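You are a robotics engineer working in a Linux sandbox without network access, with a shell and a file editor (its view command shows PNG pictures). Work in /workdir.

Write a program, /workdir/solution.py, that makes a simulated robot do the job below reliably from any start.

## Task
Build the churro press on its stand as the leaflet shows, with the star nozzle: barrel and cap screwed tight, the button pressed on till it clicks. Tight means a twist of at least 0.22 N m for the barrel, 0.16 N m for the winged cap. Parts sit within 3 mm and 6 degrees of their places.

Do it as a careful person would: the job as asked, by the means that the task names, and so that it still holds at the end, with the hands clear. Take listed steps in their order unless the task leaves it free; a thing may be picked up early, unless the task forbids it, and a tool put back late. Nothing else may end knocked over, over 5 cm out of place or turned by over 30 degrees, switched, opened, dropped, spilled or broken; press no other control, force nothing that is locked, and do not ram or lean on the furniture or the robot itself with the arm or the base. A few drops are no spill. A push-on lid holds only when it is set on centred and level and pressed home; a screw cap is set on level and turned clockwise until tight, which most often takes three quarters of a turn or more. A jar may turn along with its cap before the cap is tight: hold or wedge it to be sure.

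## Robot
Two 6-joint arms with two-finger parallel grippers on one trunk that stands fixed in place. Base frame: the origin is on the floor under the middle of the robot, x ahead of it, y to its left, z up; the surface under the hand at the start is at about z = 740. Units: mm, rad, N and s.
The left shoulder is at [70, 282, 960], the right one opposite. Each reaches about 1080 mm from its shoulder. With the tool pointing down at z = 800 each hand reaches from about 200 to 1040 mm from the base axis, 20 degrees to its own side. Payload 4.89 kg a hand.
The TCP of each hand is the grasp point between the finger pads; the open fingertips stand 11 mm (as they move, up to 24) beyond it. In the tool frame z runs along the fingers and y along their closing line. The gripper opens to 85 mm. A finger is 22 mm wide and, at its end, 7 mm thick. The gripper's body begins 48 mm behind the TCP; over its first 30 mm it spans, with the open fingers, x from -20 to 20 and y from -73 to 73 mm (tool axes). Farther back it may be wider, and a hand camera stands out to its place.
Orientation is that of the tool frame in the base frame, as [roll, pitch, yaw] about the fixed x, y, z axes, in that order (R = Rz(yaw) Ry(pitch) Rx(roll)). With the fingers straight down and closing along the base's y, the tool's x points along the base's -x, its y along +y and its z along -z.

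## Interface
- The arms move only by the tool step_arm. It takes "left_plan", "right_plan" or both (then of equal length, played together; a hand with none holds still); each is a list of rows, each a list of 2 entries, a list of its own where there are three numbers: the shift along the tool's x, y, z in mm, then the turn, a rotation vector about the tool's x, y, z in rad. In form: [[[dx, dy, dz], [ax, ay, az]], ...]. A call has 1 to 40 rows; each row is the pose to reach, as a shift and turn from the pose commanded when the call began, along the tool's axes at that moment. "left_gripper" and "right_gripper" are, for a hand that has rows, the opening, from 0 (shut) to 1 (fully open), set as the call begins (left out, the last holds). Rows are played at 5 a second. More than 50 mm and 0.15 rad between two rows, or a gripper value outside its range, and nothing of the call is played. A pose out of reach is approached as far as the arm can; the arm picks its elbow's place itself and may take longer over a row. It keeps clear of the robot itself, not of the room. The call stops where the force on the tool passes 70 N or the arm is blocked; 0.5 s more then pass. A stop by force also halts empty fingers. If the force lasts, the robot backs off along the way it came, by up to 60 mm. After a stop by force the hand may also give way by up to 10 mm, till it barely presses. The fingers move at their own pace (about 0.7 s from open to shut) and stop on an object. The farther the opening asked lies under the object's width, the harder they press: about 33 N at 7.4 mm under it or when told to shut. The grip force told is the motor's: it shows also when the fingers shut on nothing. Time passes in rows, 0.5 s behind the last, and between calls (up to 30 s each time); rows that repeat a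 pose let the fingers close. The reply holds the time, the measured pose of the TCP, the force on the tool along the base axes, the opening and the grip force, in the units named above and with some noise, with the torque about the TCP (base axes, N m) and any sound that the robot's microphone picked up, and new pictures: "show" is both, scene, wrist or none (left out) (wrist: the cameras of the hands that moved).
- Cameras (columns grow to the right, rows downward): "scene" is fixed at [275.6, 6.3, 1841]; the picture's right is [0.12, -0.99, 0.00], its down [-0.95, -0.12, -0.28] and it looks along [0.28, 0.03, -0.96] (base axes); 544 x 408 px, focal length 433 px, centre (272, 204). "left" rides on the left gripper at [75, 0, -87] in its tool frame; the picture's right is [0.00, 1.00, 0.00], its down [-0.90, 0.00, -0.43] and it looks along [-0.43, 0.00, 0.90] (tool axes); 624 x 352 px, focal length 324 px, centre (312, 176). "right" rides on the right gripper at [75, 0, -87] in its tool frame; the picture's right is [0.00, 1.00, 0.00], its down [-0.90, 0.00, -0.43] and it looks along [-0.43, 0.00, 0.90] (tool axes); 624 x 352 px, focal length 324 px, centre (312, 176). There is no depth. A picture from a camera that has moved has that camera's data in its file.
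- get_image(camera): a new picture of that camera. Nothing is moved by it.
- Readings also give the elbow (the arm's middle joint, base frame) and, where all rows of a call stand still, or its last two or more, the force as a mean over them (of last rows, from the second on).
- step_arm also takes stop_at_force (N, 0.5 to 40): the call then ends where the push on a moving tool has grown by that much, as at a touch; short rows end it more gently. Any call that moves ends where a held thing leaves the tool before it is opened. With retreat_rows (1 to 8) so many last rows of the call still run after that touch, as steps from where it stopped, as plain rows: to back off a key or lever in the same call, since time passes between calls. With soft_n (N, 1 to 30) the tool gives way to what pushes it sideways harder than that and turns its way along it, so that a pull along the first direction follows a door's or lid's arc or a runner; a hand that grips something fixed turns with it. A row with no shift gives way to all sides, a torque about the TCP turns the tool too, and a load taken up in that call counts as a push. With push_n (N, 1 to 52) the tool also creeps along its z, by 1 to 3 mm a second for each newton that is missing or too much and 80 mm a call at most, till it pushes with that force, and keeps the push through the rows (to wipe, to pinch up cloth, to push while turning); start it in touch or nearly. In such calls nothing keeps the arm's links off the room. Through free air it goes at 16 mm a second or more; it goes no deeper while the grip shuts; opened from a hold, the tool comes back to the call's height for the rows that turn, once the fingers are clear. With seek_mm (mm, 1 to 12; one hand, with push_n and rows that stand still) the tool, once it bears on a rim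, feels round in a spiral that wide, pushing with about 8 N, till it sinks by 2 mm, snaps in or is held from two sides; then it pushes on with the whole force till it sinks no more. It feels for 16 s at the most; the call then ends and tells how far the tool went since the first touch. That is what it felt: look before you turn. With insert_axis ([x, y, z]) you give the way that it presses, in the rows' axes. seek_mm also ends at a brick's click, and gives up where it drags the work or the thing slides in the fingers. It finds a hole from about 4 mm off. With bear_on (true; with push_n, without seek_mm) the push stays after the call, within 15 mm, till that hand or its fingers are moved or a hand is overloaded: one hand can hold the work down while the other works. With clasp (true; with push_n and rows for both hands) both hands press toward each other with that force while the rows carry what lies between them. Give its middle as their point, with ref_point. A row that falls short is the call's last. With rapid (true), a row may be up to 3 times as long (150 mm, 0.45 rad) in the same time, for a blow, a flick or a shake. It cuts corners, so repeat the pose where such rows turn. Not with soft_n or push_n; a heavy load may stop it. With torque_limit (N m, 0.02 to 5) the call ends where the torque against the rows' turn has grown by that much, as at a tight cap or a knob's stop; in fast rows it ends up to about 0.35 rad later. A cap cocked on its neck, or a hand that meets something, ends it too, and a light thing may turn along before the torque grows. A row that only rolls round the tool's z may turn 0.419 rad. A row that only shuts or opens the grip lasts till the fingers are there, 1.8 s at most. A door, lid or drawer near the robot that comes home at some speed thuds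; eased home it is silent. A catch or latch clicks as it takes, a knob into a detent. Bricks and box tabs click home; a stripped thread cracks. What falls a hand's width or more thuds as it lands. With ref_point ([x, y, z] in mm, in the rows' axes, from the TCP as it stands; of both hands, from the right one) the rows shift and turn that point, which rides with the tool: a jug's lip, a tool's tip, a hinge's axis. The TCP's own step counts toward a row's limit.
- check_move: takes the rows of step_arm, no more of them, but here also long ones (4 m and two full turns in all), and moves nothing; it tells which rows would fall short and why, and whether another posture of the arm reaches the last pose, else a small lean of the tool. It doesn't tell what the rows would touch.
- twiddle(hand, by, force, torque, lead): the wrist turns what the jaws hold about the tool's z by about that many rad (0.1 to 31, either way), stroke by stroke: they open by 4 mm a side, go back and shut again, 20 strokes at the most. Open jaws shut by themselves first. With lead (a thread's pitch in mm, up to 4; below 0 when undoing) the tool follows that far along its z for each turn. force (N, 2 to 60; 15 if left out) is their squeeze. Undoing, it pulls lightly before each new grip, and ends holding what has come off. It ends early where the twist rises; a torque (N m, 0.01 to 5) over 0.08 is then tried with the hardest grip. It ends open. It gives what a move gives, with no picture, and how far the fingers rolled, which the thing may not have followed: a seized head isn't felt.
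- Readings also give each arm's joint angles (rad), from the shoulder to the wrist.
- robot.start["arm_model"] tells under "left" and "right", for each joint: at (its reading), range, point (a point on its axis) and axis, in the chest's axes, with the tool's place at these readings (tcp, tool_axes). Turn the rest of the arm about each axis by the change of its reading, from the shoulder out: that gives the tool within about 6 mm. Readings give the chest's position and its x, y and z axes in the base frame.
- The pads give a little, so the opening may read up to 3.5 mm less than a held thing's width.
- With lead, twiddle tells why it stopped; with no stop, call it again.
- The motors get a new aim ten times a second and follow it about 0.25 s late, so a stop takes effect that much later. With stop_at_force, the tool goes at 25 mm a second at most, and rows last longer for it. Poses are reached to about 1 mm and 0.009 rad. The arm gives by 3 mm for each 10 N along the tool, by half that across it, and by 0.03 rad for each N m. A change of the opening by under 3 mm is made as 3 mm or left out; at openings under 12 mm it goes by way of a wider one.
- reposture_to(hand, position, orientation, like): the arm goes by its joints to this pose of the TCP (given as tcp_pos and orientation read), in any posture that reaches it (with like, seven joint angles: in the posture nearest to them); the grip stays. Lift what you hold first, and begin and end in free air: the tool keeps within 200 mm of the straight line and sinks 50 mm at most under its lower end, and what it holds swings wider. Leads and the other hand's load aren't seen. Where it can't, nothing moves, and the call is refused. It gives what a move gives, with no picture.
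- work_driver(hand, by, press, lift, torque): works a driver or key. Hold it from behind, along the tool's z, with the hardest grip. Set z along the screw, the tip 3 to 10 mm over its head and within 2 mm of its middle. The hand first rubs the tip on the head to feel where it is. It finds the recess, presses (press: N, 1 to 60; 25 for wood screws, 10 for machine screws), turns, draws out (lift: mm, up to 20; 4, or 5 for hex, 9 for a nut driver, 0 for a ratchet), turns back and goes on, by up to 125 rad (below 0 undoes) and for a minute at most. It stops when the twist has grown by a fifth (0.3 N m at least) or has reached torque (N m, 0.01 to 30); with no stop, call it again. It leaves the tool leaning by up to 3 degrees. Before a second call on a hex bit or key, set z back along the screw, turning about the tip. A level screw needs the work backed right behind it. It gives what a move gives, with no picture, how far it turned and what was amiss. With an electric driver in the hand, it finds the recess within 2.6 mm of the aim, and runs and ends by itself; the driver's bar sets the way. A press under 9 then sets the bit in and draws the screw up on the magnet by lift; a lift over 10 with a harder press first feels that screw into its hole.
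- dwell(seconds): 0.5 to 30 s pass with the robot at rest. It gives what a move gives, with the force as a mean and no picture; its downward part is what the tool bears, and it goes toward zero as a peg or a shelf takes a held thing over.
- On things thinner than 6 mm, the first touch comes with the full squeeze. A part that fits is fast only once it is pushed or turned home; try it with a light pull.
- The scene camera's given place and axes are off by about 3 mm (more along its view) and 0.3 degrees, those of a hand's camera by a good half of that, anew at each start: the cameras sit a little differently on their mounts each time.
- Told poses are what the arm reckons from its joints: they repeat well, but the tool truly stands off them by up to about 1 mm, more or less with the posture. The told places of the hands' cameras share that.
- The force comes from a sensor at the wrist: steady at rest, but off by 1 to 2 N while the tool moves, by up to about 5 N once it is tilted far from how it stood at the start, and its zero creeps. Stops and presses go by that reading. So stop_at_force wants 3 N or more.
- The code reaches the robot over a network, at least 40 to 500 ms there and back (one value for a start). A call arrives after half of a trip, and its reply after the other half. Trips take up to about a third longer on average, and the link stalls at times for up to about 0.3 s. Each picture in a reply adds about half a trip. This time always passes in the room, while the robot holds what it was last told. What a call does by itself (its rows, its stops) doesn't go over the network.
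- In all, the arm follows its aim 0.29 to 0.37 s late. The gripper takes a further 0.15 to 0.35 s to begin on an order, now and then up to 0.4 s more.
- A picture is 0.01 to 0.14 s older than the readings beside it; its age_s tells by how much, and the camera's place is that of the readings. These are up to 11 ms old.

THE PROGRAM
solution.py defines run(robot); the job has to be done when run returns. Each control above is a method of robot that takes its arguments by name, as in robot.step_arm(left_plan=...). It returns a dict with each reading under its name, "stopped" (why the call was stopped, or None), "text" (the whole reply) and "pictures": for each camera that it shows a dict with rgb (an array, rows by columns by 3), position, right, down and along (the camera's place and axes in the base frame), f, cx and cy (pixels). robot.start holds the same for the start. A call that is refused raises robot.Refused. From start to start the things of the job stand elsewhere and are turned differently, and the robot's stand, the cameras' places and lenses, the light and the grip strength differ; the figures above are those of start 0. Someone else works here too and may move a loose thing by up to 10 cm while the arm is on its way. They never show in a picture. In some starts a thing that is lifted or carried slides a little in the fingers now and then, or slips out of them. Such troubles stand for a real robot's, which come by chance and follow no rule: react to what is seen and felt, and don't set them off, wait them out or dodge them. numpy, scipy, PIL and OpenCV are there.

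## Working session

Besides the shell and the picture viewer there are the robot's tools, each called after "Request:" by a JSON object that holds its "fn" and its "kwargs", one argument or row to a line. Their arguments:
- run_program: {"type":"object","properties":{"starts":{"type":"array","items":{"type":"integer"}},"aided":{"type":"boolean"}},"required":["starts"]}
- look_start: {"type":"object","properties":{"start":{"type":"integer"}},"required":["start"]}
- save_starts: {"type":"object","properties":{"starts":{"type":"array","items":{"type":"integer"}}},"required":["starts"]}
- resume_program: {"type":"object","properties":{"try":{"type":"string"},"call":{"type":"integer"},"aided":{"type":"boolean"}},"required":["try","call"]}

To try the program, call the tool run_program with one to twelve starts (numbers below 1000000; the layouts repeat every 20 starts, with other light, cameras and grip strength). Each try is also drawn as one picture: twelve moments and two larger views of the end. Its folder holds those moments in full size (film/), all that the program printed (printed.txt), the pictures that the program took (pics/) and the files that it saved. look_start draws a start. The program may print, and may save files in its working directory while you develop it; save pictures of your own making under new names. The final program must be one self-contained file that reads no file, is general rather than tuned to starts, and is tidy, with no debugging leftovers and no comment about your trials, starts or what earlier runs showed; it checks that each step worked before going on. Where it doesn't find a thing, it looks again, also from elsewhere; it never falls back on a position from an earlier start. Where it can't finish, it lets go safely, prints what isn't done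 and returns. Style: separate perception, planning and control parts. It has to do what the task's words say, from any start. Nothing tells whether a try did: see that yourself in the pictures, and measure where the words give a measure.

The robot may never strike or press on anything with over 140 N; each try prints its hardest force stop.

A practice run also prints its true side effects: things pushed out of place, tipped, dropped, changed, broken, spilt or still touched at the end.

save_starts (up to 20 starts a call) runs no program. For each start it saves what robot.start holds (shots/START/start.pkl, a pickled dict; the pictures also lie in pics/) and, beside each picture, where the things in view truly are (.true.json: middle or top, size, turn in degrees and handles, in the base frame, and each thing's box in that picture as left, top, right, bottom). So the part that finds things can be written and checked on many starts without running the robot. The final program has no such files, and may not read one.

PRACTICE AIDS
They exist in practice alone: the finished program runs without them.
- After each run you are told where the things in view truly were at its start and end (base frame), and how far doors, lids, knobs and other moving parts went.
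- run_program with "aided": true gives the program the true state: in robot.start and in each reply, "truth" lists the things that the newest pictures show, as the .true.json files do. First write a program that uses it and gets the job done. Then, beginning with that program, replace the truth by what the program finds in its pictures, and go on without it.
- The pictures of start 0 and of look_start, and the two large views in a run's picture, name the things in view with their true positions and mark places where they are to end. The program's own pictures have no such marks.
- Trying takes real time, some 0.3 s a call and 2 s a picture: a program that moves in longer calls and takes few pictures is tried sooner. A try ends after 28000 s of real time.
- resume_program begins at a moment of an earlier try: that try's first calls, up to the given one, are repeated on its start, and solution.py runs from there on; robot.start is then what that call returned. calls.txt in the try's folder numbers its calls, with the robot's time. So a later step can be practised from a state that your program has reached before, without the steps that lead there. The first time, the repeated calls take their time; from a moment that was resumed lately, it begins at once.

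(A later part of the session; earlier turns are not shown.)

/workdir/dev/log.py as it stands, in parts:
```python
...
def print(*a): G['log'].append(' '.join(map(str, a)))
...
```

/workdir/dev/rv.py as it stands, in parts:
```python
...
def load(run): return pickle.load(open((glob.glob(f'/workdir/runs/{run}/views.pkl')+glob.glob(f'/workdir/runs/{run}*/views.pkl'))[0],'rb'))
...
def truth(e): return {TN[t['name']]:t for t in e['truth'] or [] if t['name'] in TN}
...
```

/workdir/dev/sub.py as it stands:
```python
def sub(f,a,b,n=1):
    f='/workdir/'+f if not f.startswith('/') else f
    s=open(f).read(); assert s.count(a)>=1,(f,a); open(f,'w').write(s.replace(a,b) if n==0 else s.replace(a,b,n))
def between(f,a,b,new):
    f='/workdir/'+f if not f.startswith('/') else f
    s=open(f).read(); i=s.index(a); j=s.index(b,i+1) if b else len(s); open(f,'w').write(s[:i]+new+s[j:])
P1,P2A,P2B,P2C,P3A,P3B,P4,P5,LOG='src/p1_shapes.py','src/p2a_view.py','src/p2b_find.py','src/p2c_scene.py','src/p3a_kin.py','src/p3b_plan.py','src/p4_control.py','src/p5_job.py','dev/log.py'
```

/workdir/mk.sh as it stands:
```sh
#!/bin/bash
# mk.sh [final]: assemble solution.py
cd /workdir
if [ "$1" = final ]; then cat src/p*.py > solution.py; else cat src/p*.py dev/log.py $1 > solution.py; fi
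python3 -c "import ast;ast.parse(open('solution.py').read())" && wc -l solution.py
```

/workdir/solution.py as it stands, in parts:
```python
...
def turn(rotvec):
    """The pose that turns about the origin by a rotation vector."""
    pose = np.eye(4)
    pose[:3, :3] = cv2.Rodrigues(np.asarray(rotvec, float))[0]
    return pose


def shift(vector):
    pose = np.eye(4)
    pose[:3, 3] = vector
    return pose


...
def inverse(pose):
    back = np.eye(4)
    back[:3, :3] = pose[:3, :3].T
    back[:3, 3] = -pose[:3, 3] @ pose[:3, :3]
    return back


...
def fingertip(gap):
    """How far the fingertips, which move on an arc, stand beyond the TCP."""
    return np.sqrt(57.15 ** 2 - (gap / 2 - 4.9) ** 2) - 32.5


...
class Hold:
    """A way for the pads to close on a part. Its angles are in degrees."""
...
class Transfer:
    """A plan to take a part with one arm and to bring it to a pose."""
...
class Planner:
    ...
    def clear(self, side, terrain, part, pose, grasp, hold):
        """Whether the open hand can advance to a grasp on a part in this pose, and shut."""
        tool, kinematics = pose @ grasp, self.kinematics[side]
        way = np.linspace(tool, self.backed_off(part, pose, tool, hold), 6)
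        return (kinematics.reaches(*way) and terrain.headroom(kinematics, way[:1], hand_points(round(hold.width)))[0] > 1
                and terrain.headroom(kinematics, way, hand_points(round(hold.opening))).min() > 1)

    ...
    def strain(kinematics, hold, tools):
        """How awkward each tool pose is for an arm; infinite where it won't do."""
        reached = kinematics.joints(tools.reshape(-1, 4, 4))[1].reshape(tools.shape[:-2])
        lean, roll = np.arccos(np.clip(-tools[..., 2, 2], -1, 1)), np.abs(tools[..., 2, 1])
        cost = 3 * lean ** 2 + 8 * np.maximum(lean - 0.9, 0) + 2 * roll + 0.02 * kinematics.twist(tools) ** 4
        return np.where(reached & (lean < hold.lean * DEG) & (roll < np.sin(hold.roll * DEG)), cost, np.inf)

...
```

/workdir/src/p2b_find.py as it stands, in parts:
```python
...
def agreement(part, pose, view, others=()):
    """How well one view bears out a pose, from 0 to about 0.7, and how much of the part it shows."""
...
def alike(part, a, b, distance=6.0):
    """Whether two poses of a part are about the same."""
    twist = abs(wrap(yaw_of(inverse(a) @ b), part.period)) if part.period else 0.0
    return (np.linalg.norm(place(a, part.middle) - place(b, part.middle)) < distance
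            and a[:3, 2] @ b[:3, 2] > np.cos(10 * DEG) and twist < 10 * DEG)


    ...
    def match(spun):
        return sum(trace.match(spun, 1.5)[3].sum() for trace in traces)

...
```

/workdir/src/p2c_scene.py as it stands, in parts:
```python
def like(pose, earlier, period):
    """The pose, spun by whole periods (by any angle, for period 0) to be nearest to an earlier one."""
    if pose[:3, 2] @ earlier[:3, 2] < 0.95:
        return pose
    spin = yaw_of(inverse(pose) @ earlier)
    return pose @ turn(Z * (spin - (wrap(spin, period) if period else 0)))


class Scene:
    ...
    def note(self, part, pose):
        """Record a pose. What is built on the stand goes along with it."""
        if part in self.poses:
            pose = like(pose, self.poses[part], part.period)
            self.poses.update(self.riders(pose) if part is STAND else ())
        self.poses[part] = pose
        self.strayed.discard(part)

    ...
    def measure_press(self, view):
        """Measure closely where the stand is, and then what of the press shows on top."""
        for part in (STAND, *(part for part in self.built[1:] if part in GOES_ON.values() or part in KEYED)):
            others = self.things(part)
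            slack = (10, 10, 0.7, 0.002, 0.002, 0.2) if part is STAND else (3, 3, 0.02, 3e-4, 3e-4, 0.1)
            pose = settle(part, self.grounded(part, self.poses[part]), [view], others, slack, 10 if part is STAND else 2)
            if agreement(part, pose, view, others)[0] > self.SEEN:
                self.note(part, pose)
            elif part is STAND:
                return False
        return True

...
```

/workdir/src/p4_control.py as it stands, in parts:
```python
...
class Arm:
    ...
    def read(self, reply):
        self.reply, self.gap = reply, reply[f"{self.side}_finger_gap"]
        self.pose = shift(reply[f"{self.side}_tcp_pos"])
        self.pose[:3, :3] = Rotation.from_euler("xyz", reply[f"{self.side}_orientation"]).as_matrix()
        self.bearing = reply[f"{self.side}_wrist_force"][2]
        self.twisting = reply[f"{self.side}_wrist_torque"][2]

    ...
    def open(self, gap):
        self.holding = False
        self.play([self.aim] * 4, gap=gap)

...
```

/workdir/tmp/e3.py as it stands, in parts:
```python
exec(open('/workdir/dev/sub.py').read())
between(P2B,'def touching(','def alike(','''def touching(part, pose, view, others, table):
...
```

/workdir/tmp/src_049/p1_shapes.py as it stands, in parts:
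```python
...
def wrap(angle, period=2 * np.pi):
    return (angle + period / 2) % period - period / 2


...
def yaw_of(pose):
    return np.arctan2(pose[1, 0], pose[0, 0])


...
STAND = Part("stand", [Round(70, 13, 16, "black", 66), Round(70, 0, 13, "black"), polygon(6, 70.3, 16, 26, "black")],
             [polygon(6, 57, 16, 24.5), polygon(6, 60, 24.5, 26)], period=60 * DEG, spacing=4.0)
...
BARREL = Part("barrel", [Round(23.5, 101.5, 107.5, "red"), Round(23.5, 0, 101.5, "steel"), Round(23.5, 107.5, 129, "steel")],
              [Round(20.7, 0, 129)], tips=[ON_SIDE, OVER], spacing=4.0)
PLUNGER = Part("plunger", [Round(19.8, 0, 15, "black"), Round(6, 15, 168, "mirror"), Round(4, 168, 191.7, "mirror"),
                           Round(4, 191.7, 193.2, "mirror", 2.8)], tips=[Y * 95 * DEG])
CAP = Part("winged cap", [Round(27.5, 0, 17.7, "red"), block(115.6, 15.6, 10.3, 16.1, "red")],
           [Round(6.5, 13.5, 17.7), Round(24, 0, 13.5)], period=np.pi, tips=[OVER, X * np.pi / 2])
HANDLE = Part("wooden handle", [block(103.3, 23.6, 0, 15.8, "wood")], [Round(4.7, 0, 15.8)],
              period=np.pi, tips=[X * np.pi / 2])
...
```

Request:
{"fn": "run_program", "kwargs": {
  "starts": [108,109,110,111,112,113,114,115,116,117,118,119],
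  "aided": true
}}

```text
start 108: the program ran to its end; ended at 690 s after 338 calls; force stops 0; side effects: none; picture: runs/052_start108/film.png
truly, at the start (base frame, mm): churro press stand middle [613.0, 5.0, 753.0], turned 149.0 degrees; nozzle ring middle [790.0, 38.0, 754.0], turned 170.0 degrees; star nozzle middle [610.0, 161.0, 745.0], turned -142.0 degrees; white seal middle [697.0, 320.0, 754.0], turned -112.0 degrees; plunger middle [777.0, -346.0, 837.0], turned -132.0 degrees; wooden handle middle [423.0, -90.0, 748.0], turned -43.0 degrees; barrel middle [532.0, -342.0, 764.0], turned 179.0 degrees; winged cap middle [746.0, -230.0, 749.0], turned 65.0 degrees; black button middle [660.0, -361.0, 748.0], turned 179.0 degrees; round nozzle middle [720.0, 160.0, 745.0], turned -90.0 degrees; square nozzle middle [800.0, 205.0, 745.0], turned -90.0 degrees; seal rest middle [697.0, 320.0, 746.0], turned -112.0 degrees
truly, at the end (base frame, mm): churro press stand middle [613.0, 5.0, 753.0], turned 149.0 degrees; nozzle ring middle [613.0, 5.0, 770.0], turned 148.0 degrees; star nozzle middle [612.0, 5.0, 765.0], turned -154.0 degrees; white seal middle [612.0, 6.0, 772.0], turned -156.0 degrees; plunger middle [613.0, 5.0, 872.0], turned -106.0 degrees; wooden handle middle [613.0, 4.0, 951.0], turned -39.0 degrees; barrel middle [613.0, 5.0, 840.0], turned -163.0 degrees; winged cap middle [613.0, 5.0, 902.0], turned -29.0 degrees; black button middle [613.0, 5.0, 967.0], turned -148.0 degrees
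[338 p63 t690] END built 9 cpu 45

start 109: the program ran to its end; ended at 1014 s after 391 calls; force stops 0; side effects: none; picture: runs/052_start109/film.png
truly, at the start (base frame, mm): churro press stand middle [849.0, -36.0, 753.0], turned -106.0 degrees; nozzle ring middle [570.0, 215.0, 754.0], turned -7.0 degrees; star nozzle middle [528.0, 409.0, 745.0], turned 84.0 degrees; white seal middle [625.0, 358.0, 754.0], turned -60.0 degrees; plunger middle [732.0, -251.0, 837.0], turned 50.0 degrees; wooden handle middle [442.0, -70.0, 748.0], turned 38.0 degrees; barrel middle [759.0, 118.0, 764.0], turned -155.0 degrees; winged cap middle [576.0, -380.0, 749.0], turned 71.0 degrees; black button middle [690.0, -53.0, 748.0], turned 99.0 degrees; seal rest middle [625.0, 358.0, 746.0], turned -60.0 degrees; round nozzle middle [720.0, 210.0, 745.0], turned -90.0 degrees; square nozzle middle [800.0, 255.0, 745.0], turned -90.0 degrees; leaflet middle [1018.0, 340.0, 873.0], turned -94.0 degrees
truly, at the end (base frame, mm): churro press stand middle [811.0, -56.0, 753.0], turned -106.0 degrees; nozzle ring middle [811.0, -56.0, 770.0], turned -48.0 degrees; wooden handle middle [810.0, -56.0, 951.0], turned 73.0 degrees; barrel middle [811.0, -56.0, 840.0], turned -165.0 degrees; winged cap middle [811.0, -56.0, 902.0], turned 74.0 degrees; black button middle [811.0, -57.0, 967.0], turned 98.0 degrees
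[391 p74 t1013] END built 9 cpu 59

start 110: the program ran to its end; ended at 859 s after 336 calls; force stops 0; side effects: none; picture: runs/052_start110/film.png
truly, at the start (base frame, mm): churro press stand middle [563.0, 27.0, 753.0], turned -19.0 degrees; nozzle ring middle [709.0, 118.0, 754.0], turned 28.0 degrees; star nozzle middle [762.0, -17.0, 745.0], turned 140.0 degrees; white seal middle [542.0, 189.0, 754.0], turned -58.0 degrees; plunger middle [843.0, -201.0, 837.0], turned -28.0 degrees; wooden handle middle [468.0, -125.0, 748.0], turned -31.0 degrees; barrel middle [671.0, -333.0, 764.0], turned -126.0 degrees; winged cap middle [673.0, -142.0, 749.0], turned 100.0 degrees; black button middle [504.0, -292.0, 748.0], turned -57.0 degrees; seal rest middle [542.0, 189.0, 746.0], turned -58.0 degrees; round nozzle middle [670.0, 210.0, 745.0], turned -90.0 degrees; square nozzle middle [750.0, 255.0, 745.0], turned -90.0 degrees
truly, at the end (base frame, mm): churro press stand middle [563.0, 27.0, 753.0], turned -20.0 degrees; nozzle ring middle [563.0, 27.0, 770.0], turned 39.0 degrees; star nozzle middle [563.0, 27.0, 765.0], turned 143.0 degrees; white seal middle [563.0, 28.0, 772.0], turned -76.0 degrees; wooden handle middle [563.0, 27.0, 951.0], turned -20.0 degrees; barrel middle [563.0, 27.0, 840.0], turned -80.0 degrees; winged cap middle [563.0, 27.0, 902.0], turned 160.0 degrees; black button middle [563.0, 27.0, 967.0], turned -19.0 degrees
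[336 p60 t859] END built 9 cpu 46

start 111: the program ran to its end; ended at 738 s after 349 calls; force stops 0; side effects: none; picture: runs/052_start111/film.png
truly, at the start (base frame, mm): churro press stand middle [897.0, 11.0, 753.0], turned 4.0 degrees; nozzle ring middle [776.0, 462.0, 754.0], turned -134.0 degrees; star nozzle middle [664.0, 126.0, 745.0], turned -119.0 degrees; white seal middle [600.0, 300.0, 754.0], turned -116.0 degrees; plunger middle [756.0, 110.0, 837.0], turned -101.0 degrees; wooden handle middle [569.0, -283.0, 748.0], turned -90.0 degrees; barrel middle [561.0, 58.0, 764.0], turned 98.0 degrees; winged cap middle [696.0, -115.0, 749.0], turned 19.0 degrees; black button middle [835.0, -166.0, 748.0], turned 7.0 degrees; round nozzle middle [720.0, 260.0, 745.0], turned -90.0 degrees; seal rest middle [600.0, 300.0, 746.0], turned -116.0 degrees; square nozzle middle [800.0, 305.0, 745.0], turned -90.0 degrees; leaflet middle [955.0, 365.0, 873.0], turned -95.0 degrees
truly, at the end (base frame, mm): churro press stand middle [777.0, -9.0, 753.0], turned 4.0 degrees; nozzle ring middle [777.0, -9.0, 770.0], turned -178.0 degrees; plunger middle [777.0, -10.0, 872.0], turned -105.0 degrees; wooden handle middle [777.0, -10.0, 951.0], turned 4.0 degrees; barrel middle [777.0, -9.0, 840.0], turned 62.0 degrees; winged cap middle [777.0, -9.0, 902.0], turned 5.0 degrees; black button middle [777.0, -10.0, 967.0], turned 21.0 degrees
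[349 p64 t738] END built 9 cpu 51

start 112: the program ran to its end; ended at 708 s after 353 calls; force stops 0; side effects: none; picture: runs/052_start112/film.png
truly, at the start (base frame, mm): churro press stand middle [691.0, 11.0, 753.0], turned -90.0 degrees; nozzle ring middle [540.0, 174.0, 754.0], turned -83.0 degrees; star nozzle middle [463.0, 259.0, 745.0], turned 58.0 degrees; white seal middle [629.0, 316.0, 754.0], turned -62.0 degrees; plunger middle [704.0, -167.0, 837.0], turned 171.0 degrees; wooden handle middle [571.0, -114.0, 748.0], turned -73.0 degrees; barrel middle [895.0, 5.0, 764.0], turned -89.0 degrees; winged cap middle [926.0, -167.0, 749.0], turned -82.0 degrees; black button middle [534.0, -226.0, 748.0], turned -85.0 degrees; seal rest middle [629.0, 316.0, 746.0], turned -62.0 degrees; round nozzle middle [670.0, 210.0, 745.0], turned -90.0 degrees; square nozzle middle [750.0, 255.0, 745.0], turned -90.0 degrees; leaflet middle [913.0, 351.0, 873.0], turned -84.0 degrees
truly, at the end (base frame, mm): churro press stand middle [691.0, 11.0, 753.0], turned -90.0 degrees; nozzle ring middle [691.0, 10.0, 770.0], turned -91.0 degrees; star nozzle middle [692.0, 11.0, 765.0], turned 42.0 degrees; white seal middle [691.0, 12.0, 772.0], turned -98.0 degrees; plunger middle [690.0, 10.0, 872.0], turned -179.0 degrees; wooden handle middle [690.0, 11.0, 951.0], turned -89.0 degrees; barrel middle [691.0, 10.0, 840.0], turned -74.0 degrees; winged cap middle [691.0, 10.0, 902.0], turned -90.0 degrees; black button middle [690.0, 10.0, 967.0], turned -62.0 degrees
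[353 p60 t708] END built 9 cpu 49

start 113: the program ran to its end; ended at 830 s after 396 calls; force stops 0; side effects: none; picture: runs/052_start113/film.png
truly, at the start (base frame, mm): churro press stand middle [789.0, 124.0, 753.0], turned 7.0 degrees; nozzle ring middle [778.0, 420.0, 754.0], turned -147.0 degrees; star nozzle middle [513.0, 193.0, 745.0], turned 130.0 degrees; white seal middle [574.0, 294.0, 754.0], turned -75.0 degrees; plunger middle [583.0, -73.0, 837.0], turned 143.0 degrees; wooden handle middle [814.0, -315.0, 748.0], turned 142.0 degrees; barrel middle [956.0, 28.0, 764.0], turned 178.0 degrees; winged cap middle [773.0, -57.0, 749.0], turned 159.0 degrees; black button middle [909.0, -150.0, 748.0], turned -94.0 degrees; round nozzle middle [770.0, 260.0, 745.0], turned -90.0 degrees; seal rest middle [574.0, 294.0, 746.0], turned -75.0 degrees; square nozzle middle [850.0, 305.0, 745.0], turned -90.0 degrees; leaflet middle [1032.0, 346.0, 873.0], turned -86.0 degrees
truly, at the end (base frame, mm): churro press stand middle [789.0, 124.0, 753.0], turned 7.0 degrees; nozzle ring middle [789.0, 124.0, 770.0], turned -175.0 degrees; wooden handle middle [790.0, 124.0, 951.0], turned -174.0 degrees; barrel middle [789.0, 124.0, 840.0], turned -172.0 degrees; winged cap middle [789.0, 124.0, 902.0], turned -175.0 degrees; black button middle [790.0, 124.0, 967.0], turned -73.0 degrees; seal rest middle [574.0, 294.0, 746.0], turned -75.0 degrees
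[396 p72 t830] END built 9 cpu 61

start 114: the program ran to its end; ended at 922 s after 394 calls; force stops 0; side effects: none; picture: runs/052_start114/film.png
truly, at the start (base frame, mm): churro press stand middle [841.0, 40.0, 753.0], turned -99.0 degrees; nozzle ring middle [638.0, -86.0, 754.0], turned -104.0 degrees; star nozzle middle [500.0, 143.0, 745.0], turned -14.0 degrees; white seal middle [633.0, 220.0, 754.0], turned -59.0 degrees; plunger middle [943.0, -93.0, 837.0], turned -80.0 degrees; wooden handle middle [613.0, 122.0, 748.0], turned -59.0 degrees; barrel middle [673.0, -367.0, 764.0], turned -116.0 degrees; winged cap middle [806.0, -170.0, 749.0], turned -22.0 degrees; black button middle [620.0, -222.0, 748.0], turned 133.0 degrees; seal rest middle [633.0, 220.0, 746.0], turned -59.0 degrees; round nozzle middle [770.0, 160.0, 745.0], turned -90.0 degrees; square nozzle middle [850.0, 205.0, 745.0], turned -90.0 degrees
truly, at the end (base frame, mm): churro press stand middle [803.0, 41.0, 753.0], turned -99.0 degrees; nozzle ring middle [803.0, 41.0, 770.0], turned -100.0 degrees; plunger middle [803.0, 41.0, 872.0], turned -67.0 degrees; wooden handle middle [803.0, 41.0, 951.0], turned -99.0 degrees; barrel middle [803.0, 41.0, 840.0], turned -82.0 degrees; winged cap middle [803.0, 41.0, 902.0], turned -99.0 degrees; black button middle [803.0, 41.0, 967.0], turned 154.0 degrees
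[394 p72 t921] END built 9 cpu 63

start 115: the program ran to its end; ended at 711 s after 325 calls; force stops 0; side effects: none; picture: runs/052_start115/film.png
truly, at the start (base frame, mm): churro press stand middle [555.0, 68.0, 753.0], turned 17.0 degrees; nozzle ring middle [475.0, 233.0, 754.0], turned 94.0 degrees; star nozzle middle [794.0, 158.0, 745.0], turned -24.0 degrees; white seal middle [535.0, 317.0, 754.0], turned -125.0 degrees; plunger middle [802.0, -122.0, 837.0], turned 108.0 degrees; wooden handle middle [780.0, -269.0, 748.0], turned -66.0 degrees; barrel middle [458.0, -170.0, 764.0], turned 88.0 degrees; winged cap middle [691.0, 96.0, 749.0], turned 93.0 degrees; black button middle [377.0, -196.0, 748.0], turned 67.0 degrees; round nozzle middle [670.0, 210.0, 745.0], turned -90.0 degrees; seal rest middle [535.0, 317.0, 746.0], turned -125.0 degrees; square nozzle middle [750.0, 255.0, 745.0], turned -90.0 degrees
truly, at the end (base frame, mm): churro press stand middle [555.0, 68.0, 753.0], turned 17.0 degrees; nozzle ring middle [555.0, 68.0, 770.0], turned 75.0 degrees; plunger middle [555.0, 68.0, 872.0], turned 125.0 degrees; wooden handle middle [556.0, 68.0, 951.0], turned 13.0 degrees; barrel middle [555.0, 68.0, 840.0], turned 78.0 degrees; winged cap middle [555.0, 68.0, 902.0], turned -162.0 degrees; black button middle [555.0, 68.0, 967.0], turned 88.0 degrees; seal rest middle [536.0, 317.0, 746.0], turned -124.0 degrees
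[325 p60 t711] END built 9 cpu 45

start 116: the program ran to its end; ended at 763 s after 368 calls; force stops 0; side effects: none; picture: runs/052_start116/film.png
truly, at the start (base frame, mm): churro press stand middle [638.0, 78.0, 753.0], turned -9.0 degrees; nozzle ring middle [658.0, 229.0, 754.0], turned 140.0 degrees; star nozzle middle [818.0, 111.0, 745.0], turned -148.0 degrees; white seal middle [721.0, 366.0, 754.0], turned -121.0 degrees; plunger middle [859.0, 12.0, 837.0], turned -115.0 degrees; wooden handle middle [574.0, -128.0, 748.0], turned -72.0 degrees; barrel middle [682.0, -288.0, 764.0], turned 53.0 degrees; winged cap middle [953.0, -174.0, 749.0], turned 68.0 degrees; black button middle [869.0, -313.0, 748.0], turned 131.0 degrees; round nozzle middle [770.0, 210.0, 745.0], turned -90.0 degrees; seal rest middle [721.0, 366.0, 746.0], turned -121.0 degrees; square nozzle middle [850.0, 255.0, 745.0], turned -90.0 degrees
truly, at the end (base frame, mm): churro press stand middle [638.0, 78.0, 753.0], turned -9.0 degrees; nozzle ring middle [638.0, 78.0, 770.0], turned 109.0 degrees; plunger middle [639.0, 78.0, 872.0], turned -113.0 degrees; wooden handle middle [639.0, 78.0, 951.0], turned -10.0 degrees; barrel middle [638.0, 78.0, 840.0], turned 52.0 degrees; winged cap middle [638.0, 78.0, 902.0], turned -8.0 degrees; black button middle [639.0, 78.0, 967.0], turned 164.0 degrees
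[368 p66 t763] END built 9 cpu 50

start 117: the program ran to its end; ended at 793 s after 382 calls; force stops 0; side effects: none; picture: runs/052_start117/film.png
truly, at the start (base frame, mm): churro press stand middle [669.0, -57.0, 753.0], turned -16.0 degrees; nozzle ring middle [427.0, 135.0, 754.0], turned 49.0 degrees; star nozzle middle [578.0, 141.0, 745.0], turned 102.0 degrees; white seal middle [588.0, 218.0, 754.0], turned -120.0 degrees; plunger middle [371.0, -207.0, 837.0], turned -144.0 degrees; wooden handle middle [629.0, -408.0, 748.0], turned -169.0 degrees; barrel middle [654.0, -277.0, 764.0], turned -125.0 degrees; winged cap middle [513.0, -143.0, 749.0], turned -119.0 degrees; black button middle [840.0, -219.0, 748.0], turned -109.0 degrees; seal rest middle [588.0, 218.0, 746.0], turned -120.0 degrees; round nozzle middle [670.0, 210.0, 745.0], turned -90.0 degrees; square nozzle middle [750.0, 255.0, 745.0], turned -90.0 degrees
truly, at the end (base frame, mm): churro press stand middle [667.0, -56.0, 753.0], turned -16.0 degrees; nozzle ring middle [667.0, -56.0, 770.0], turned 42.0 degrees; star nozzle middle [668.0, -56.0, 765.0], turned 86.0 degrees; white seal middle [667.0, -55.0, 772.0], turned -168.0 degrees; wooden handle middle [668.0, -56.0, 951.0], turned 162.0 degrees; barrel middle [667.0, -56.0, 840.0], turned -108.0 degrees; winged cap middle [667.0, -56.0, 902.0], turned 164.0 degrees; black button middle [668.0, -56.0, 967.0], turned -97.0 degrees
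seal: it slipped out of the fingers
[382 p64 t793] END built 9 cpu 54

start 118: the program ran to its end; ended at 957 s after 382 calls; force stops 0; side effects: none; picture: runs/052_start118/film.png
truly, at the start (base frame, mm): churro press stand middle [598.0, -16.0, 753.0], turned -65.0 degrees; nozzle ring middle [647.0, 184.0, 754.0], turned -17.0 degrees; star nozzle middle [764.0, 332.0, 745.0], turned 75.0 degrees; white seal middle [645.0, 293.0, 754.0], turned -98.0 degrees; plunger middle [568.0, -203.0, 837.0], turned -55.0 degrees; wooden handle middle [883.0, -71.0, 748.0], turned 148.0 degrees; barrel middle [654.0, -343.0, 764.0], turned -25.0 degrees; winged cap middle [797.0, 59.0, 749.0], turned 44.0 degrees; black button middle [649.0, -154.0, 748.0], turned 97.0 degrees; round nozzle middle [720.0, 210.0, 745.0], turned -90.0 degrees; seal rest middle [645.0, 293.0, 746.0], turned -98.0 degrees; square nozzle middle [800.0, 255.0, 745.0], turned -90.0 degrees
truly, at the end (base frame, mm): churro press stand middle [598.0, -16.0, 753.0], turned -66.0 degrees; nozzle ring middle [598.0, -16.0, 770.0], turned -7.0 degrees; plunger middle [598.0, -16.0, 872.0], turned -42.0 degrees; wooden handle middle [598.0, -16.0, 951.0], turned 112.0 degrees; barrel middle [598.0, -16.0, 840.0], turned -6.0 degrees; winged cap middle [598.0, -16.0, 902.0], turned -64.0 degrees; black button middle [598.0, -16.0, 967.0], turned 100.0 degrees
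seal: it slipped out of the fingers
winged cap: it slipped out of the fingers
[382 p69 t957] END built 9 cpu 60

start 119: the program ran to its end; ended at 724 s after 344 calls; force stops 0; side effects: none; picture: runs/052_start119/film.png
truly, at the start (base frame, mm): churro press stand middle [673.0, 108.0, 753.0], turned 75.0 degrees; nozzle ring middle [609.0, 272.0, 754.0], turned -121.0 degrees; star nozzle middle [790.0, 402.0, 745.0], turned -84.0 degrees; white seal middle [608.0, 364.0, 754.0], turned -115.0 degrees; plunger middle [911.0, 48.0, 837.0], turned -117.0 degrees; wooden handle middle [897.0, -208.0, 748.0], turned 109.0 degrees; barrel middle [695.0, -73.0, 764.0], turned -55.0 degrees; winged cap middle [462.0, 8.0, 749.0], turned 54.0 degrees; black button middle [758.0, -243.0, 748.0], turned 46.0 degrees; seal rest middle [608.0, 364.0, 746.0], turned -115.0 degrees; round nozzle middle [720.0, 260.0, 745.0], turned -90.0 degrees; square nozzle middle [800.0, 305.0, 745.0], turned -90.0 degrees
truly, at the end (base frame, mm): churro press stand middle [673.0, 108.0, 753.0], turned 75.0 degrees; nozzle ring middle [673.0, 108.0, 770.0], turned -106.0 degrees; plunger middle [673.0, 108.0, 872.0], turned -123.0 degrees; wooden handle middle [672.0, 109.0, 951.0], turned 74.0 degrees; barrel middle [673.0, 108.0, 840.0], turned -29.0 degrees; winged cap middle [673.0, 108.0, 902.0], turned 76.0 degrees; black button middle [673.0, 108.0, 967.0], turned 72.0 degrees
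button: it slipped out of the fingers
[344 p64 t724] END built 9 cpu 53
```

```bash
cd /workdir; grep -A30 "== wooden" runs/052_start108/log.txt | cut -c1-170; cat > tmp/t4.py <<'E'
exec(open('/workdir/dev/rv.py').read())
V=load('052_start108')
for n in sorted(V)[-14:]:
    t=truth(V[n]); print(n,V[n]['part'],[(p.name[-6:],t[p]['yaw']) for p in (STAND,CAP,HANDLE,PLUNGER) if p in t],[ (k[-6:],round(np.degrees(yaw_of(q)),1)) for k,q in V[n]['things'].items() if k in('stand','wooden handle','winged cap')])
E
python3 tmp/t4.py
```

```text
[290 p51 t590] == wooden handle
[290 p51 t590]  plan ('right', True, 'lean0/0', 'tilt0>0', array([612.4,   4.6, 948.7])) 0.1s
[292 p52 t595]  find wooden handle True 0.48 err[ 1.6 -1.  -0.1] tilt0/0 0.1s
[292 p52 t595]  plan ('right', True, 'lean0/0', 'tilt0>0', array([612.4,   4.6, 948.7])) 0.0s
[294 p53 t601]  find wooden handle True 0.52 err[ 0.6 -0.2  0.1] tilt0/0 0.1s
[298 p53 t609]  shut 24.0 25.4
[300 p54 t611]  hand 0.46 d [0.1 0.1 0. ] [ 0. -0. -0.] err[ 0.1  0.5 -0. ] tilt0/0
[303 p55 t619]  hand 0.50 d [ 0.1 -0.   0. ] [-0.   0.   0.1] err[-0.1 -0.2 -0.2] tilt0/0
[303 p55 t619]  base True 0.36 err[-0.1  0.1 -0.3] tilt0/0 | e ring 0.00 [-0.4  0.4] | barrel 0.00 [-1.   0.7] | lunger 0.32 [-0.  0.] | ed cap 0.35 [-0.4  0.1]
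[305 p56 t622]  hand 0.45 d [-0. -0.  0.] [ 0. -0. -0.] err[ 0.1  0.5 -0.3] tilt0/0
[307 p56 t627]  touch True h0.5 [-0.7  1.1  0.6]
[312 p57 t634]  seated wooden handle True 0.51 [ 0.2 -0.4  0.4] err[ 0.2 -0.3  0. ] tilt1/0
[312 p57 t634] == button
[312 p57 t634]  plan ('right', True, 'lean0/0', 'tilt0>0', array([612.9,   5.1, 966.2])) 0.1s
[314 p58 t640]  find button True 0.57 err[ 1.1 -0.8 -0. ] tilt0/0 0.5s
[314 p58 t640]  plan ('right', True, 'lean0/0', 'tilt0>0', array([612.9,   5.1, 966.2])) 0.1s
[316 p59 t646]  find button True 0.46 err[ 0.5 -0.   0.2] tilt0/0 0.4s
[320 p59 t656]  shut 24.0 25.1
[322 p60 t658]  hand 0.45 d [-0.1  0.  -0. ] [ 0. -0. -0.] err[ 0.5 -0.3 -0.3] tilt0/0
[325 p61 t666]  hand 0.39 d [-0. -0. -0.] [ 0. -0. -0.] err[ 0.1 -0.2  0.7] tilt0/0
[325 p61 t666]  base True 0.37 err[ 0.2 -0.1 -0.5] tilt0/0 | e ring 0.30 [-0.4 -0.2] | barrel 0.03 [-1.1  0.5] | lunger 0.28 [0.2 0.9] | ed cap 0.31 [-0.7  0. ] | handle 
[327 p62 t669]  hand SLID 0.45 d [ 0.7 -0.  -1.4] [-0.  -0.5 -0. ] err[-0.3 -0.7  1.5] tilt0/0
[329 p62 t672]  touch True h3.6 [-0.3 -0.7  1.5]
[330 p62 t675]   !  : snap 
[331 p62 t676]  push (20.0,) {} 4.9 h1.9
[336 p63 t683]  seated button True 0.40 [-0.8 -1.3  2. ] err[-0.5 -0.4  1.4] tilt1/0
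The churro press is built.
[338 p63 t690] END built 9 cpu 45 
50 winged cap [('stand', 149.0), ('ed cap', -26.0), ('handle', -43.0), ('lunger', -104.0)] [('stand', np.float64(150.0)), ('ed cap', np.float64(-28.5)), ('handle', np.float64(136.6))]
51 winged cap [('stand', 149.0), ('ed cap', -29.0), ('handle', -43.0), ('lunger', -106.0)] [('stand', np.float64(150.0)), ('ed cap', np.float64(-28.5)), ('handle', np.float64(136.6))]
52 wooden handle [('stand', 149.0), ('ed cap', -29.0), ('handle', -43.0), ('lunger', -106.0)] [('stand', np.float64(150.0)), ('ed cap', np.float64(-28.7)), ('handle', np.float64(136.6))]
53 wooden handle [('stand', 149.0), ('ed cap', -29.0), ('handle', -43.0), ('lunger', -106.0)] [('stand', np.float64(150.0)), ('ed cap', np.float64(-28.7)), ('handle', np.float64(136.6))]
54 wooden handle [('stand', 149.0), ('ed cap', -29.0), ('handle', -43.0), ('lunger', -106.0)] [('stand', np.float64(150.0)), ('ed cap', np.float64(-28.7)), ('handle', np.float64(136.7))]
55 wooden handle [('stand', 149.0), ('ed cap', -29.0), ('handle', -30.0), ('lunger', -106.0)] [('stand', np.float64(150.0)), ('ed cap', np.float64(-28.7)), ('handle', np.float64(136.8))]
56 wooden handle [('stand', 149.0), ('ed cap', -29.0), ('handle', -39.0), ('lunger', -106.0)] [('stand', np.float64(141.3)), ('ed cap', np.float64(-28.4)), ('handle', np.float64(149.7))]
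57 wooden handle [('stand', 149.0), ('ed cap', -29.0), ('handle', -39.0), ('lunger', -106.0)] [('stand', np.float64(141.3)), ('ed cap', np.float64(-28.4)), ('handle', np.float64(141.1))]
58 button [('stand', 149.0), ('ed cap', -29.0), ('handle', -39.0), ('lunger', -106.0)] [('stand', np.float64(141.3)), ('ed cap', np.float64(-28.4)), ('handle', np.float64(141.3))]
59 button [('stand', 149.0), ('ed cap', -29.0), ('handle', -39.0), ('lunger', -106.0)] [('stand', np.float64(141.3)), ('ed cap', np.float64(-28.4)), ('handle', np.float64(141.3))]
60 button [('stand', 149.0), ('ed cap', -29.0), ('handle', -39.0), ('lunger', -106.0)] [('stand', np.float64(141.3)), ('ed cap', np.float64(-28.4)), ('handle', np.float64(141.3))]
61 button [('stand', 149.0), ('ed cap', -29.0), ('handle', -39.0), ('lunger', -106.0)] [('stand', np.float64(141.3)), ('ed cap', np.float64(-28.4)), ('handle', np.float64(141.3))]
62 button [('stand', 149.0), ('ed cap', -29.0), ('handle', -39.0), ('lunger', -106.0)] [('stand', np.float64(150.7)), ('ed cap', np.float64(-27.6)), ('handle', np.float64(141.5))]
63 button [('stand', 149.0), ('ed cap', -29.0), ('handle', -39.0), ('lunger', -106.0)] [('stand', np.float64(150.7)), ('ed cap', np.float64(-27.6)), ('handle', np.float64(141.5))]
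```

```bash
cd /workdir; cat > tmp/t5.py <<'E'
exec(open('/workdir/dev/rv.py').read())
import re,os,collections
rows=[]
for d in sorted(glob.glob('/workdir/runs/04[2389]_*')+glob.glob('/workdir/runs/052_*')):
    L=open(d+'/log.txt').read().split('\n'); V=load(os.path.basename(d))
    for l in L:
        m=re.match(r'\[\d+ p(\d+) t\d+\]  base True (\S+) .*?(?:e ring (\S+)|$)',l)
        if not m: continue
        n=int(m[1])
        if n+1 not in V or STAND not in truth(V[n]): continue
        ty=truth(V[n])[STAND]['yaw']; e=lambda k:wrap(np.degrees(yaw_of(V[k]['things']['stand']))-ty,60)
        rows.append((os.path.basename(d),n,V[n]['part'],e(n),e(n+1),float(m[3] or -1)))
by=collections.defaultdict(list)
for r in rows: by[r[2]].append(r[4])
for k,x in by.items(): print(k,len(x),'rms %.1f max %.1f'%(np.sqrt(np.mean(np.square(x))),np.abs(x).max()))
for r in rows:
    if abs(r[4])>3: print(r[0],r[1],r[2],'%.1f -> %.1f ring %.2f'%r[3:])
E
python3 tmp/t5.py
```

```text
nozzle ring 59 rms 0.3 max 0.6
star nozzle 60 rms 0.3 max 0.8
seal 59 rms 0.3 max 0.6
barrel 58 rms 0.5 max 2.6
plunger 56 rms 1.7 max 5.5
winged cap 55 rms 1.2 max 4.6
wooden handle 55 rms 1.7 max 7.7
button 50 rms 1.8 max 9.9
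042_start71 70 button -1.0 -> -3.1 ring 0.28
048_start84 65 wooden handle -0.8 -> 3.3 ring 0.38
048_start86 64 wooden handle -0.7 -> -3.4 ring 0.35
048_start87 58 plunger 0.0 -> 4.6 ring 0.39
048_start87 82 button -2.9 -> 9.9 ring 0.00
048_start88 42 plunger -0.0 -> 5.5 ring 0.51
048_start88 48 winged cap 5.5 -> -4.1 ring 0.41
048_start90 44 plunger -0.2 -> 4.7 ring 0.34
048_start90 50 winged cap 4.7 -> -4.6 ring 0.63
052_start108 55 wooden handle 1.0 -> -7.7 ring 0.00
052_start115 52 wooden handle -0.1 -> -4.0 ring 0.00
052_start118 45 plunger 0.5 -> 4.5 ring 0.28
```

```bash
cd /workdir; cat > tmp/e4.py <<'E'
exec(open('/workdir/dev/sub.py').read())
sub(P2C,'''            if agreement(part, pose, view, others)[0] > self.SEEN:
                self.note(part, pose)
            elif part is STAND:''','''            if part is STAND and BARREL in self.built and alike(STAND, pose, self.poses[STAND], 3):
                pose = like(pose, self.poses[STAND], 0)  # too little of its socket shows to tell its turn
            if agreement(part, pose, view, others)[0] > self.SEEN:
                self.note(part, pose)
            elif part is STAND:''')
E
python3 tmp/e4.py; python3 dev/st.py 052 | cut -c1-330
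```

```text
052_start108 barrel@p27:notfound | t690 END built 9 cpu 45 
052_start109 ring@p13:OTHER MOVED stand [811.0, -56.0, 769.0] [811.0, -56.0, 753.0] | button@p68:notfound | t1013 END built 9 cpu 59 
052_start110 ring@p13:seek | t859 END built 9 cpu 46 
052_start111 ring@p13:OTHER MOVED stand [778.0, -9.0, 769.0] [777.0, -9.0, 753.0] | t738 END built 9 cpu 51 
052_start112 seal@p23:OTHER MOVED seal rest [629.0, 316.0, 746.0] [627.0, 312.0, 746.0] | t708 END built 9 cpu 49 
052_start113 t830 END built 9 cpu 61 
052_start114 ring@p13:OTHER MOVED stand [802.0, 41.0, 770.0] [803.0, 41.0, 753.0] | t921 END built 9 cpu 63 
052_start115 t711 END built 9 cpu 45 
052_start116 cap@p48:notfound | t763 END built 9 cpu 50 
052_start117 ring@p13:seek | seal@p23:! stopped in row 7 (left hand): the held thing left the tool   | "seal: it slipped out of the fingers" | t793 END built 9 cpu 54 
052_start118 seal@p23:! stopped in row 10 (left hand): the held thing left the tool   | "seal: it slipped out of the fingers" | barrel@p35:notfound | cap@p50:! stopped in row 10 (left hand): the held thing left the tool   | "winged cap: it slipped out of the fingers" | t957 END built 9 cpu 60 
052_start119 button@p57:! stopped in row 13 (right hand): the held thing left the tool   | "button: it slipped out of the fingers" | button@p63:seek | t724 END built 9 cpu 53 
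```

```bash
cd /workdir; cat > tmp/e5.py <<'E'
exec(open('/workdir/dev/sub.py').read())
between(P3B,'''            hold = Hold(width, (0, 0, 0), bite, give=width - 2.5)''','''                strain = self.strain(self.kinematics[side], hold, tool)''','''            if width > 70 or top - bite < bottom:
                continue
            hold = Hold(width, (0, 0, 0), bite, give=width - 2.5)
            tool = turn(Z * yaw) @ shift([x, y, top - bite + fingertip(width)]) @ turn(Y * np.pi)
            plan = Transfer(part, side, hold, inverse(pose) @ tool, pose, False)
            if self.clear(side, terrain, part, pose, plan.grasp, hold):
''')
E
python3 tmp/e5.py; ./mk.sh final; python3 -m pyflakes solution.py 2>&1 | head; python3 - <<'E'
import ast,re,collections
s=open('/workdir/solution.py').read(); t=ast.parse(s)
words=collections.Counter(re.findall(r'[A-Za-z_]\w*',re.sub(r'""".*?"""|#.*','',s)))
defs=set()
for n in ast.walk(t):
    if isinstance(n,(ast.FunctionDef,ast.ClassDef)): defs.add(n.name)
    if isinstance(n,ast.Name) and isinstance(n.ctx,ast.Store): defs.add(n.id)
    if isinstance(n,ast.Attribute) and isinstance(n.ctx,ast.Store): defs.add(n.attr)
    if isinstance(n,ast.arg): defs.add(n.arg)
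print([d for d in defs if words[d]<2])
# unused locals/args
for f in ast.walk(t):
    if isinstance(f,ast.FunctionDef):
        st={n.id for n in ast.walk(f) if isinstance(n,ast.Name) and isinstance(n.ctx,ast.Store)}|{a.arg for a in f.args.args}
        ld={n.id for n in ast.walk(f) if isinstance(n,ast.Name) and isinstance(n.ctx,ast.Load)}
        u=st-ld-{'_','self'}
        if u: print(f.name,u)
print(collections.Counter(min(len(l)//5*5,140) for l in s.split('\n') if len(l)>115))
print([ (f.name) for f in ast.walk(t) if isinstance(f,(ast.FunctionDef,ast.ClassDef)) and not ast.get_docstring(f) and f.end_lineno-f.lineno>5])
E
```

```text
1892 solution.py
python3.13: No module named pyflakes
['run']
outline {'eye', 'spacing'}
edges_from {'eye'}
Counter({120: 18, 115: 13, 125: 8, 130: 2})
['run', '__init__', '__init__', '__init__', 'colour_masks', '__init__', '__init__', '__init__', '__init__', 'grasp', 'put_down', 'build', 'over_everything']
```

```bash
cd /workdir; awk 'length>120{print FILENAME":"FNR": "$0}' src/p*.py; grep -n -A22 "def pinch" src/p3b_plan.py
```

```text
src/p1_shapes.py:142:         return [line_samples(self.radii[0] * w + self.low * Z, self.radii[1] * w + self.high * Z, spacing) for w in ways]
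src/p1_shapes.py:275: BARREL = Part("barrel", [Round(23.5, 101.5, 107.5, "red"), Round(23.5, 0, 101.5, "steel"), Round(23.5, 107.5, 129, "steel")],
src/p1_shapes.py:299: GOES_ON = {RING: STAND, STAR: RING, SEAL: RING, BARREL: RING, PLUNGER: BARREL, CAP: BARREL, HANDLE: PLUNGER, BUTTON: PLUNGER}
src/p2a_view.py:8:     "red": (-3, 16, 0.25), "wood": (26, 12, 0.25), "yellow": (48, 11, 0.4), "green": (125, 35, 0.2), "blue": (218, 22, 0.35)}
src/p2a_view.py:138:         return points, slopes, offsets, contrast / (contrast + self.FAIR_CONTRAST) / (1 + (offsets / (0.6 * reach)) ** 2) ** 2
src/p2a_view.py:160:     grids = [np.linspace(-1, 1, 2 * int(min(p, span - 3) / 1.3) + 1) * min(1, (span - 3) / p) * (p > 1.3) for p in pixels]
src/p2a_view.py:207:     return inverse(pose) @ mount, np.mean([t.match(pose, 1)[3].mean() for t in traces_of(fingers, pose, views, ())] or [0])
src/p2c_scene.py:160:             pose = settle(part, self.grounded(part, self.poses[part]), [view], others, slack, 10 if part is STAND else 2)
src/p2c_scene.py:207:     steady = fit(part, pose, [view], (0.5, 0.5, 0.01, *((0.003, 0.01) if long else (1e-4, 1e-4)), 0.03), others, axes=axes)
src/p3a_kin.py:47:         """Places of the elbow and the three wrist joints, and whether each pose is in reach, give or take so many mm."""
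src/p3a_kin.py:61:                  np.maximum(self.SIDEWAYS, np.abs(tcp[:, 1]) + abs(self.side_offset) + 2) - np.abs(wrist[..., 1]).max(0),
src/p3a_kin.py:62:                  400 * (0.92 - np.abs((approach * normal).sum(1))), 100 * (self.TWIST_LIMIT - np.abs(self.twist(poses)))]
src/p3b_plan.py:122:              *(Hold(15.8, (x, 11.8, 7.9), 9, swing=45, step=180, by_faces=True, play=10, roll=55) for x in (0, -35, 35))],
src/p3b_plan.py:162:                           @ shift(-X * back) @ turn(Y * np.pi) for back in range(105, 900, 20) for aside in (0, 90, -90)])
src/p3b_plan.py:184:             path = np.array([start, *kinematics.between(start, via, 25, 0.14), *kinematics.between(via, goal, 25, 0.14)])
src/p3b_plan.py:194:             return np.linalg.norm(np.diff(path[:, :3, 3], axis=0), axis=1) @ (1 + (path[1:, 2, 3] - table) / 40 + 4 * near)
src/p3b_plan.py:209:         above, behind = (corners[:, 2].max() + self.HOVER) / max(-tool[2, 2], 0.1), self.HOVER - (corners @ tool[:3, 2]).min()
src/p3b_plan.py:216:         return (kinematics.reaches(*way) and terrain.headroom(kinematics, way[:1], hand_points(round(hold.width)))[0] > 1
src/p3b_plan.py:260:             cost = sum(self.strain(kinematics, hold, tools) for tools in (picks, raised(picks, 40), puts, raised(puts, hover)))
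src/p3b_plan.py:359:         goals = [upright(spot + 2 * Z, yaw_of(pose)) for spot in islice(self.free_spots(stand, pose, 85, self.kinematics, 325), 40)]
src/p4_control.py:40:             options[f"{self.side}_plan"] = [[row[:3, 3].tolist(), rotvec_of(row).tolist()] for row in inverse(self.aim) @ batch]
src/p4_control.py:85:         self.play([nudged(self.aim, np.r_[0, 0, 0, -Z * angle * (k + 1) / count], axis) for k in range(count)], **options)
src/p5_job.py:196:         return self.over_seat(self.scene.top() + clearance - self.scene.seat(part)[2, 3], PLUNGER if part is CAP else None)
src/p5_job.py:236:         return part in (*THREADS, BUTTON) and self.scene.sits(part, self.arm.pose @ self.in_hand, FITTING[part][1] + 2.5, 2.3)
src/p5_job.py:316:         return self.scene.sits(part, self.scene.poses[part], 2.5, 3.5) and (part in self.fastened or part not in (*THREADS, BUTTON))
327:    def pinch(self, part, pose):
328-        """A transfer that lifts a part out by whatever of it stands highest, or None."""
329-        points, terrain, options = place(pose, np.vstack([part.skin, part.corners])), self.terrain(1, part), []
330-        top, bottom = points[:, 2].max(), points[:, 2].min()
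331-        for side, yaw, bite in product(self.kinematics, np.arange(24) * 15 * DEG, (12, 9, 6, 3.5)):
332-            upper = place(turn(-Z * yaw), points[points[:, 2] > top - bite])
333-            (x, y), width = (upper.min(0) + upper.max(0))[:2] / 2, np.ptp(upper[:, 1])
334-            if width > 70 or top - bite < bottom:
335-                continue
336-            hold = Hold(width, (0, 0, 0), bite, give=width - 2.5)
337-            tool = turn(Z * yaw) @ shift([x, y, top - bite + fingertip(width)]) @ turn(Y * np.pi)
338-            plan = Transfer(part, side, hold, inverse(pose) @ tool, pose, False)
339-            if self.clear(side, terrain, part, pose, plan.grasp, hold):
340-                strain = self.strain(self.kinematics[side], hold, tool) + self.misgivings(tool)
341-                options.append((width / 10 - bite / 3 + strain, plan))
342-        plan = min(options, key=lambda option: option[0], default=(0, None))[1]
343-        return plan and self.way_out(plan, inverse(plan.grasp))
344-
345-    def move_for(self, part, pose):
346-        return self.next_move(part, pose) or self.pinch(part, pose)
347-
348-    def way_out(self, plan, in_hand):
349-        """The transfer, changed so that it ends on a free spot of the table."""
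```

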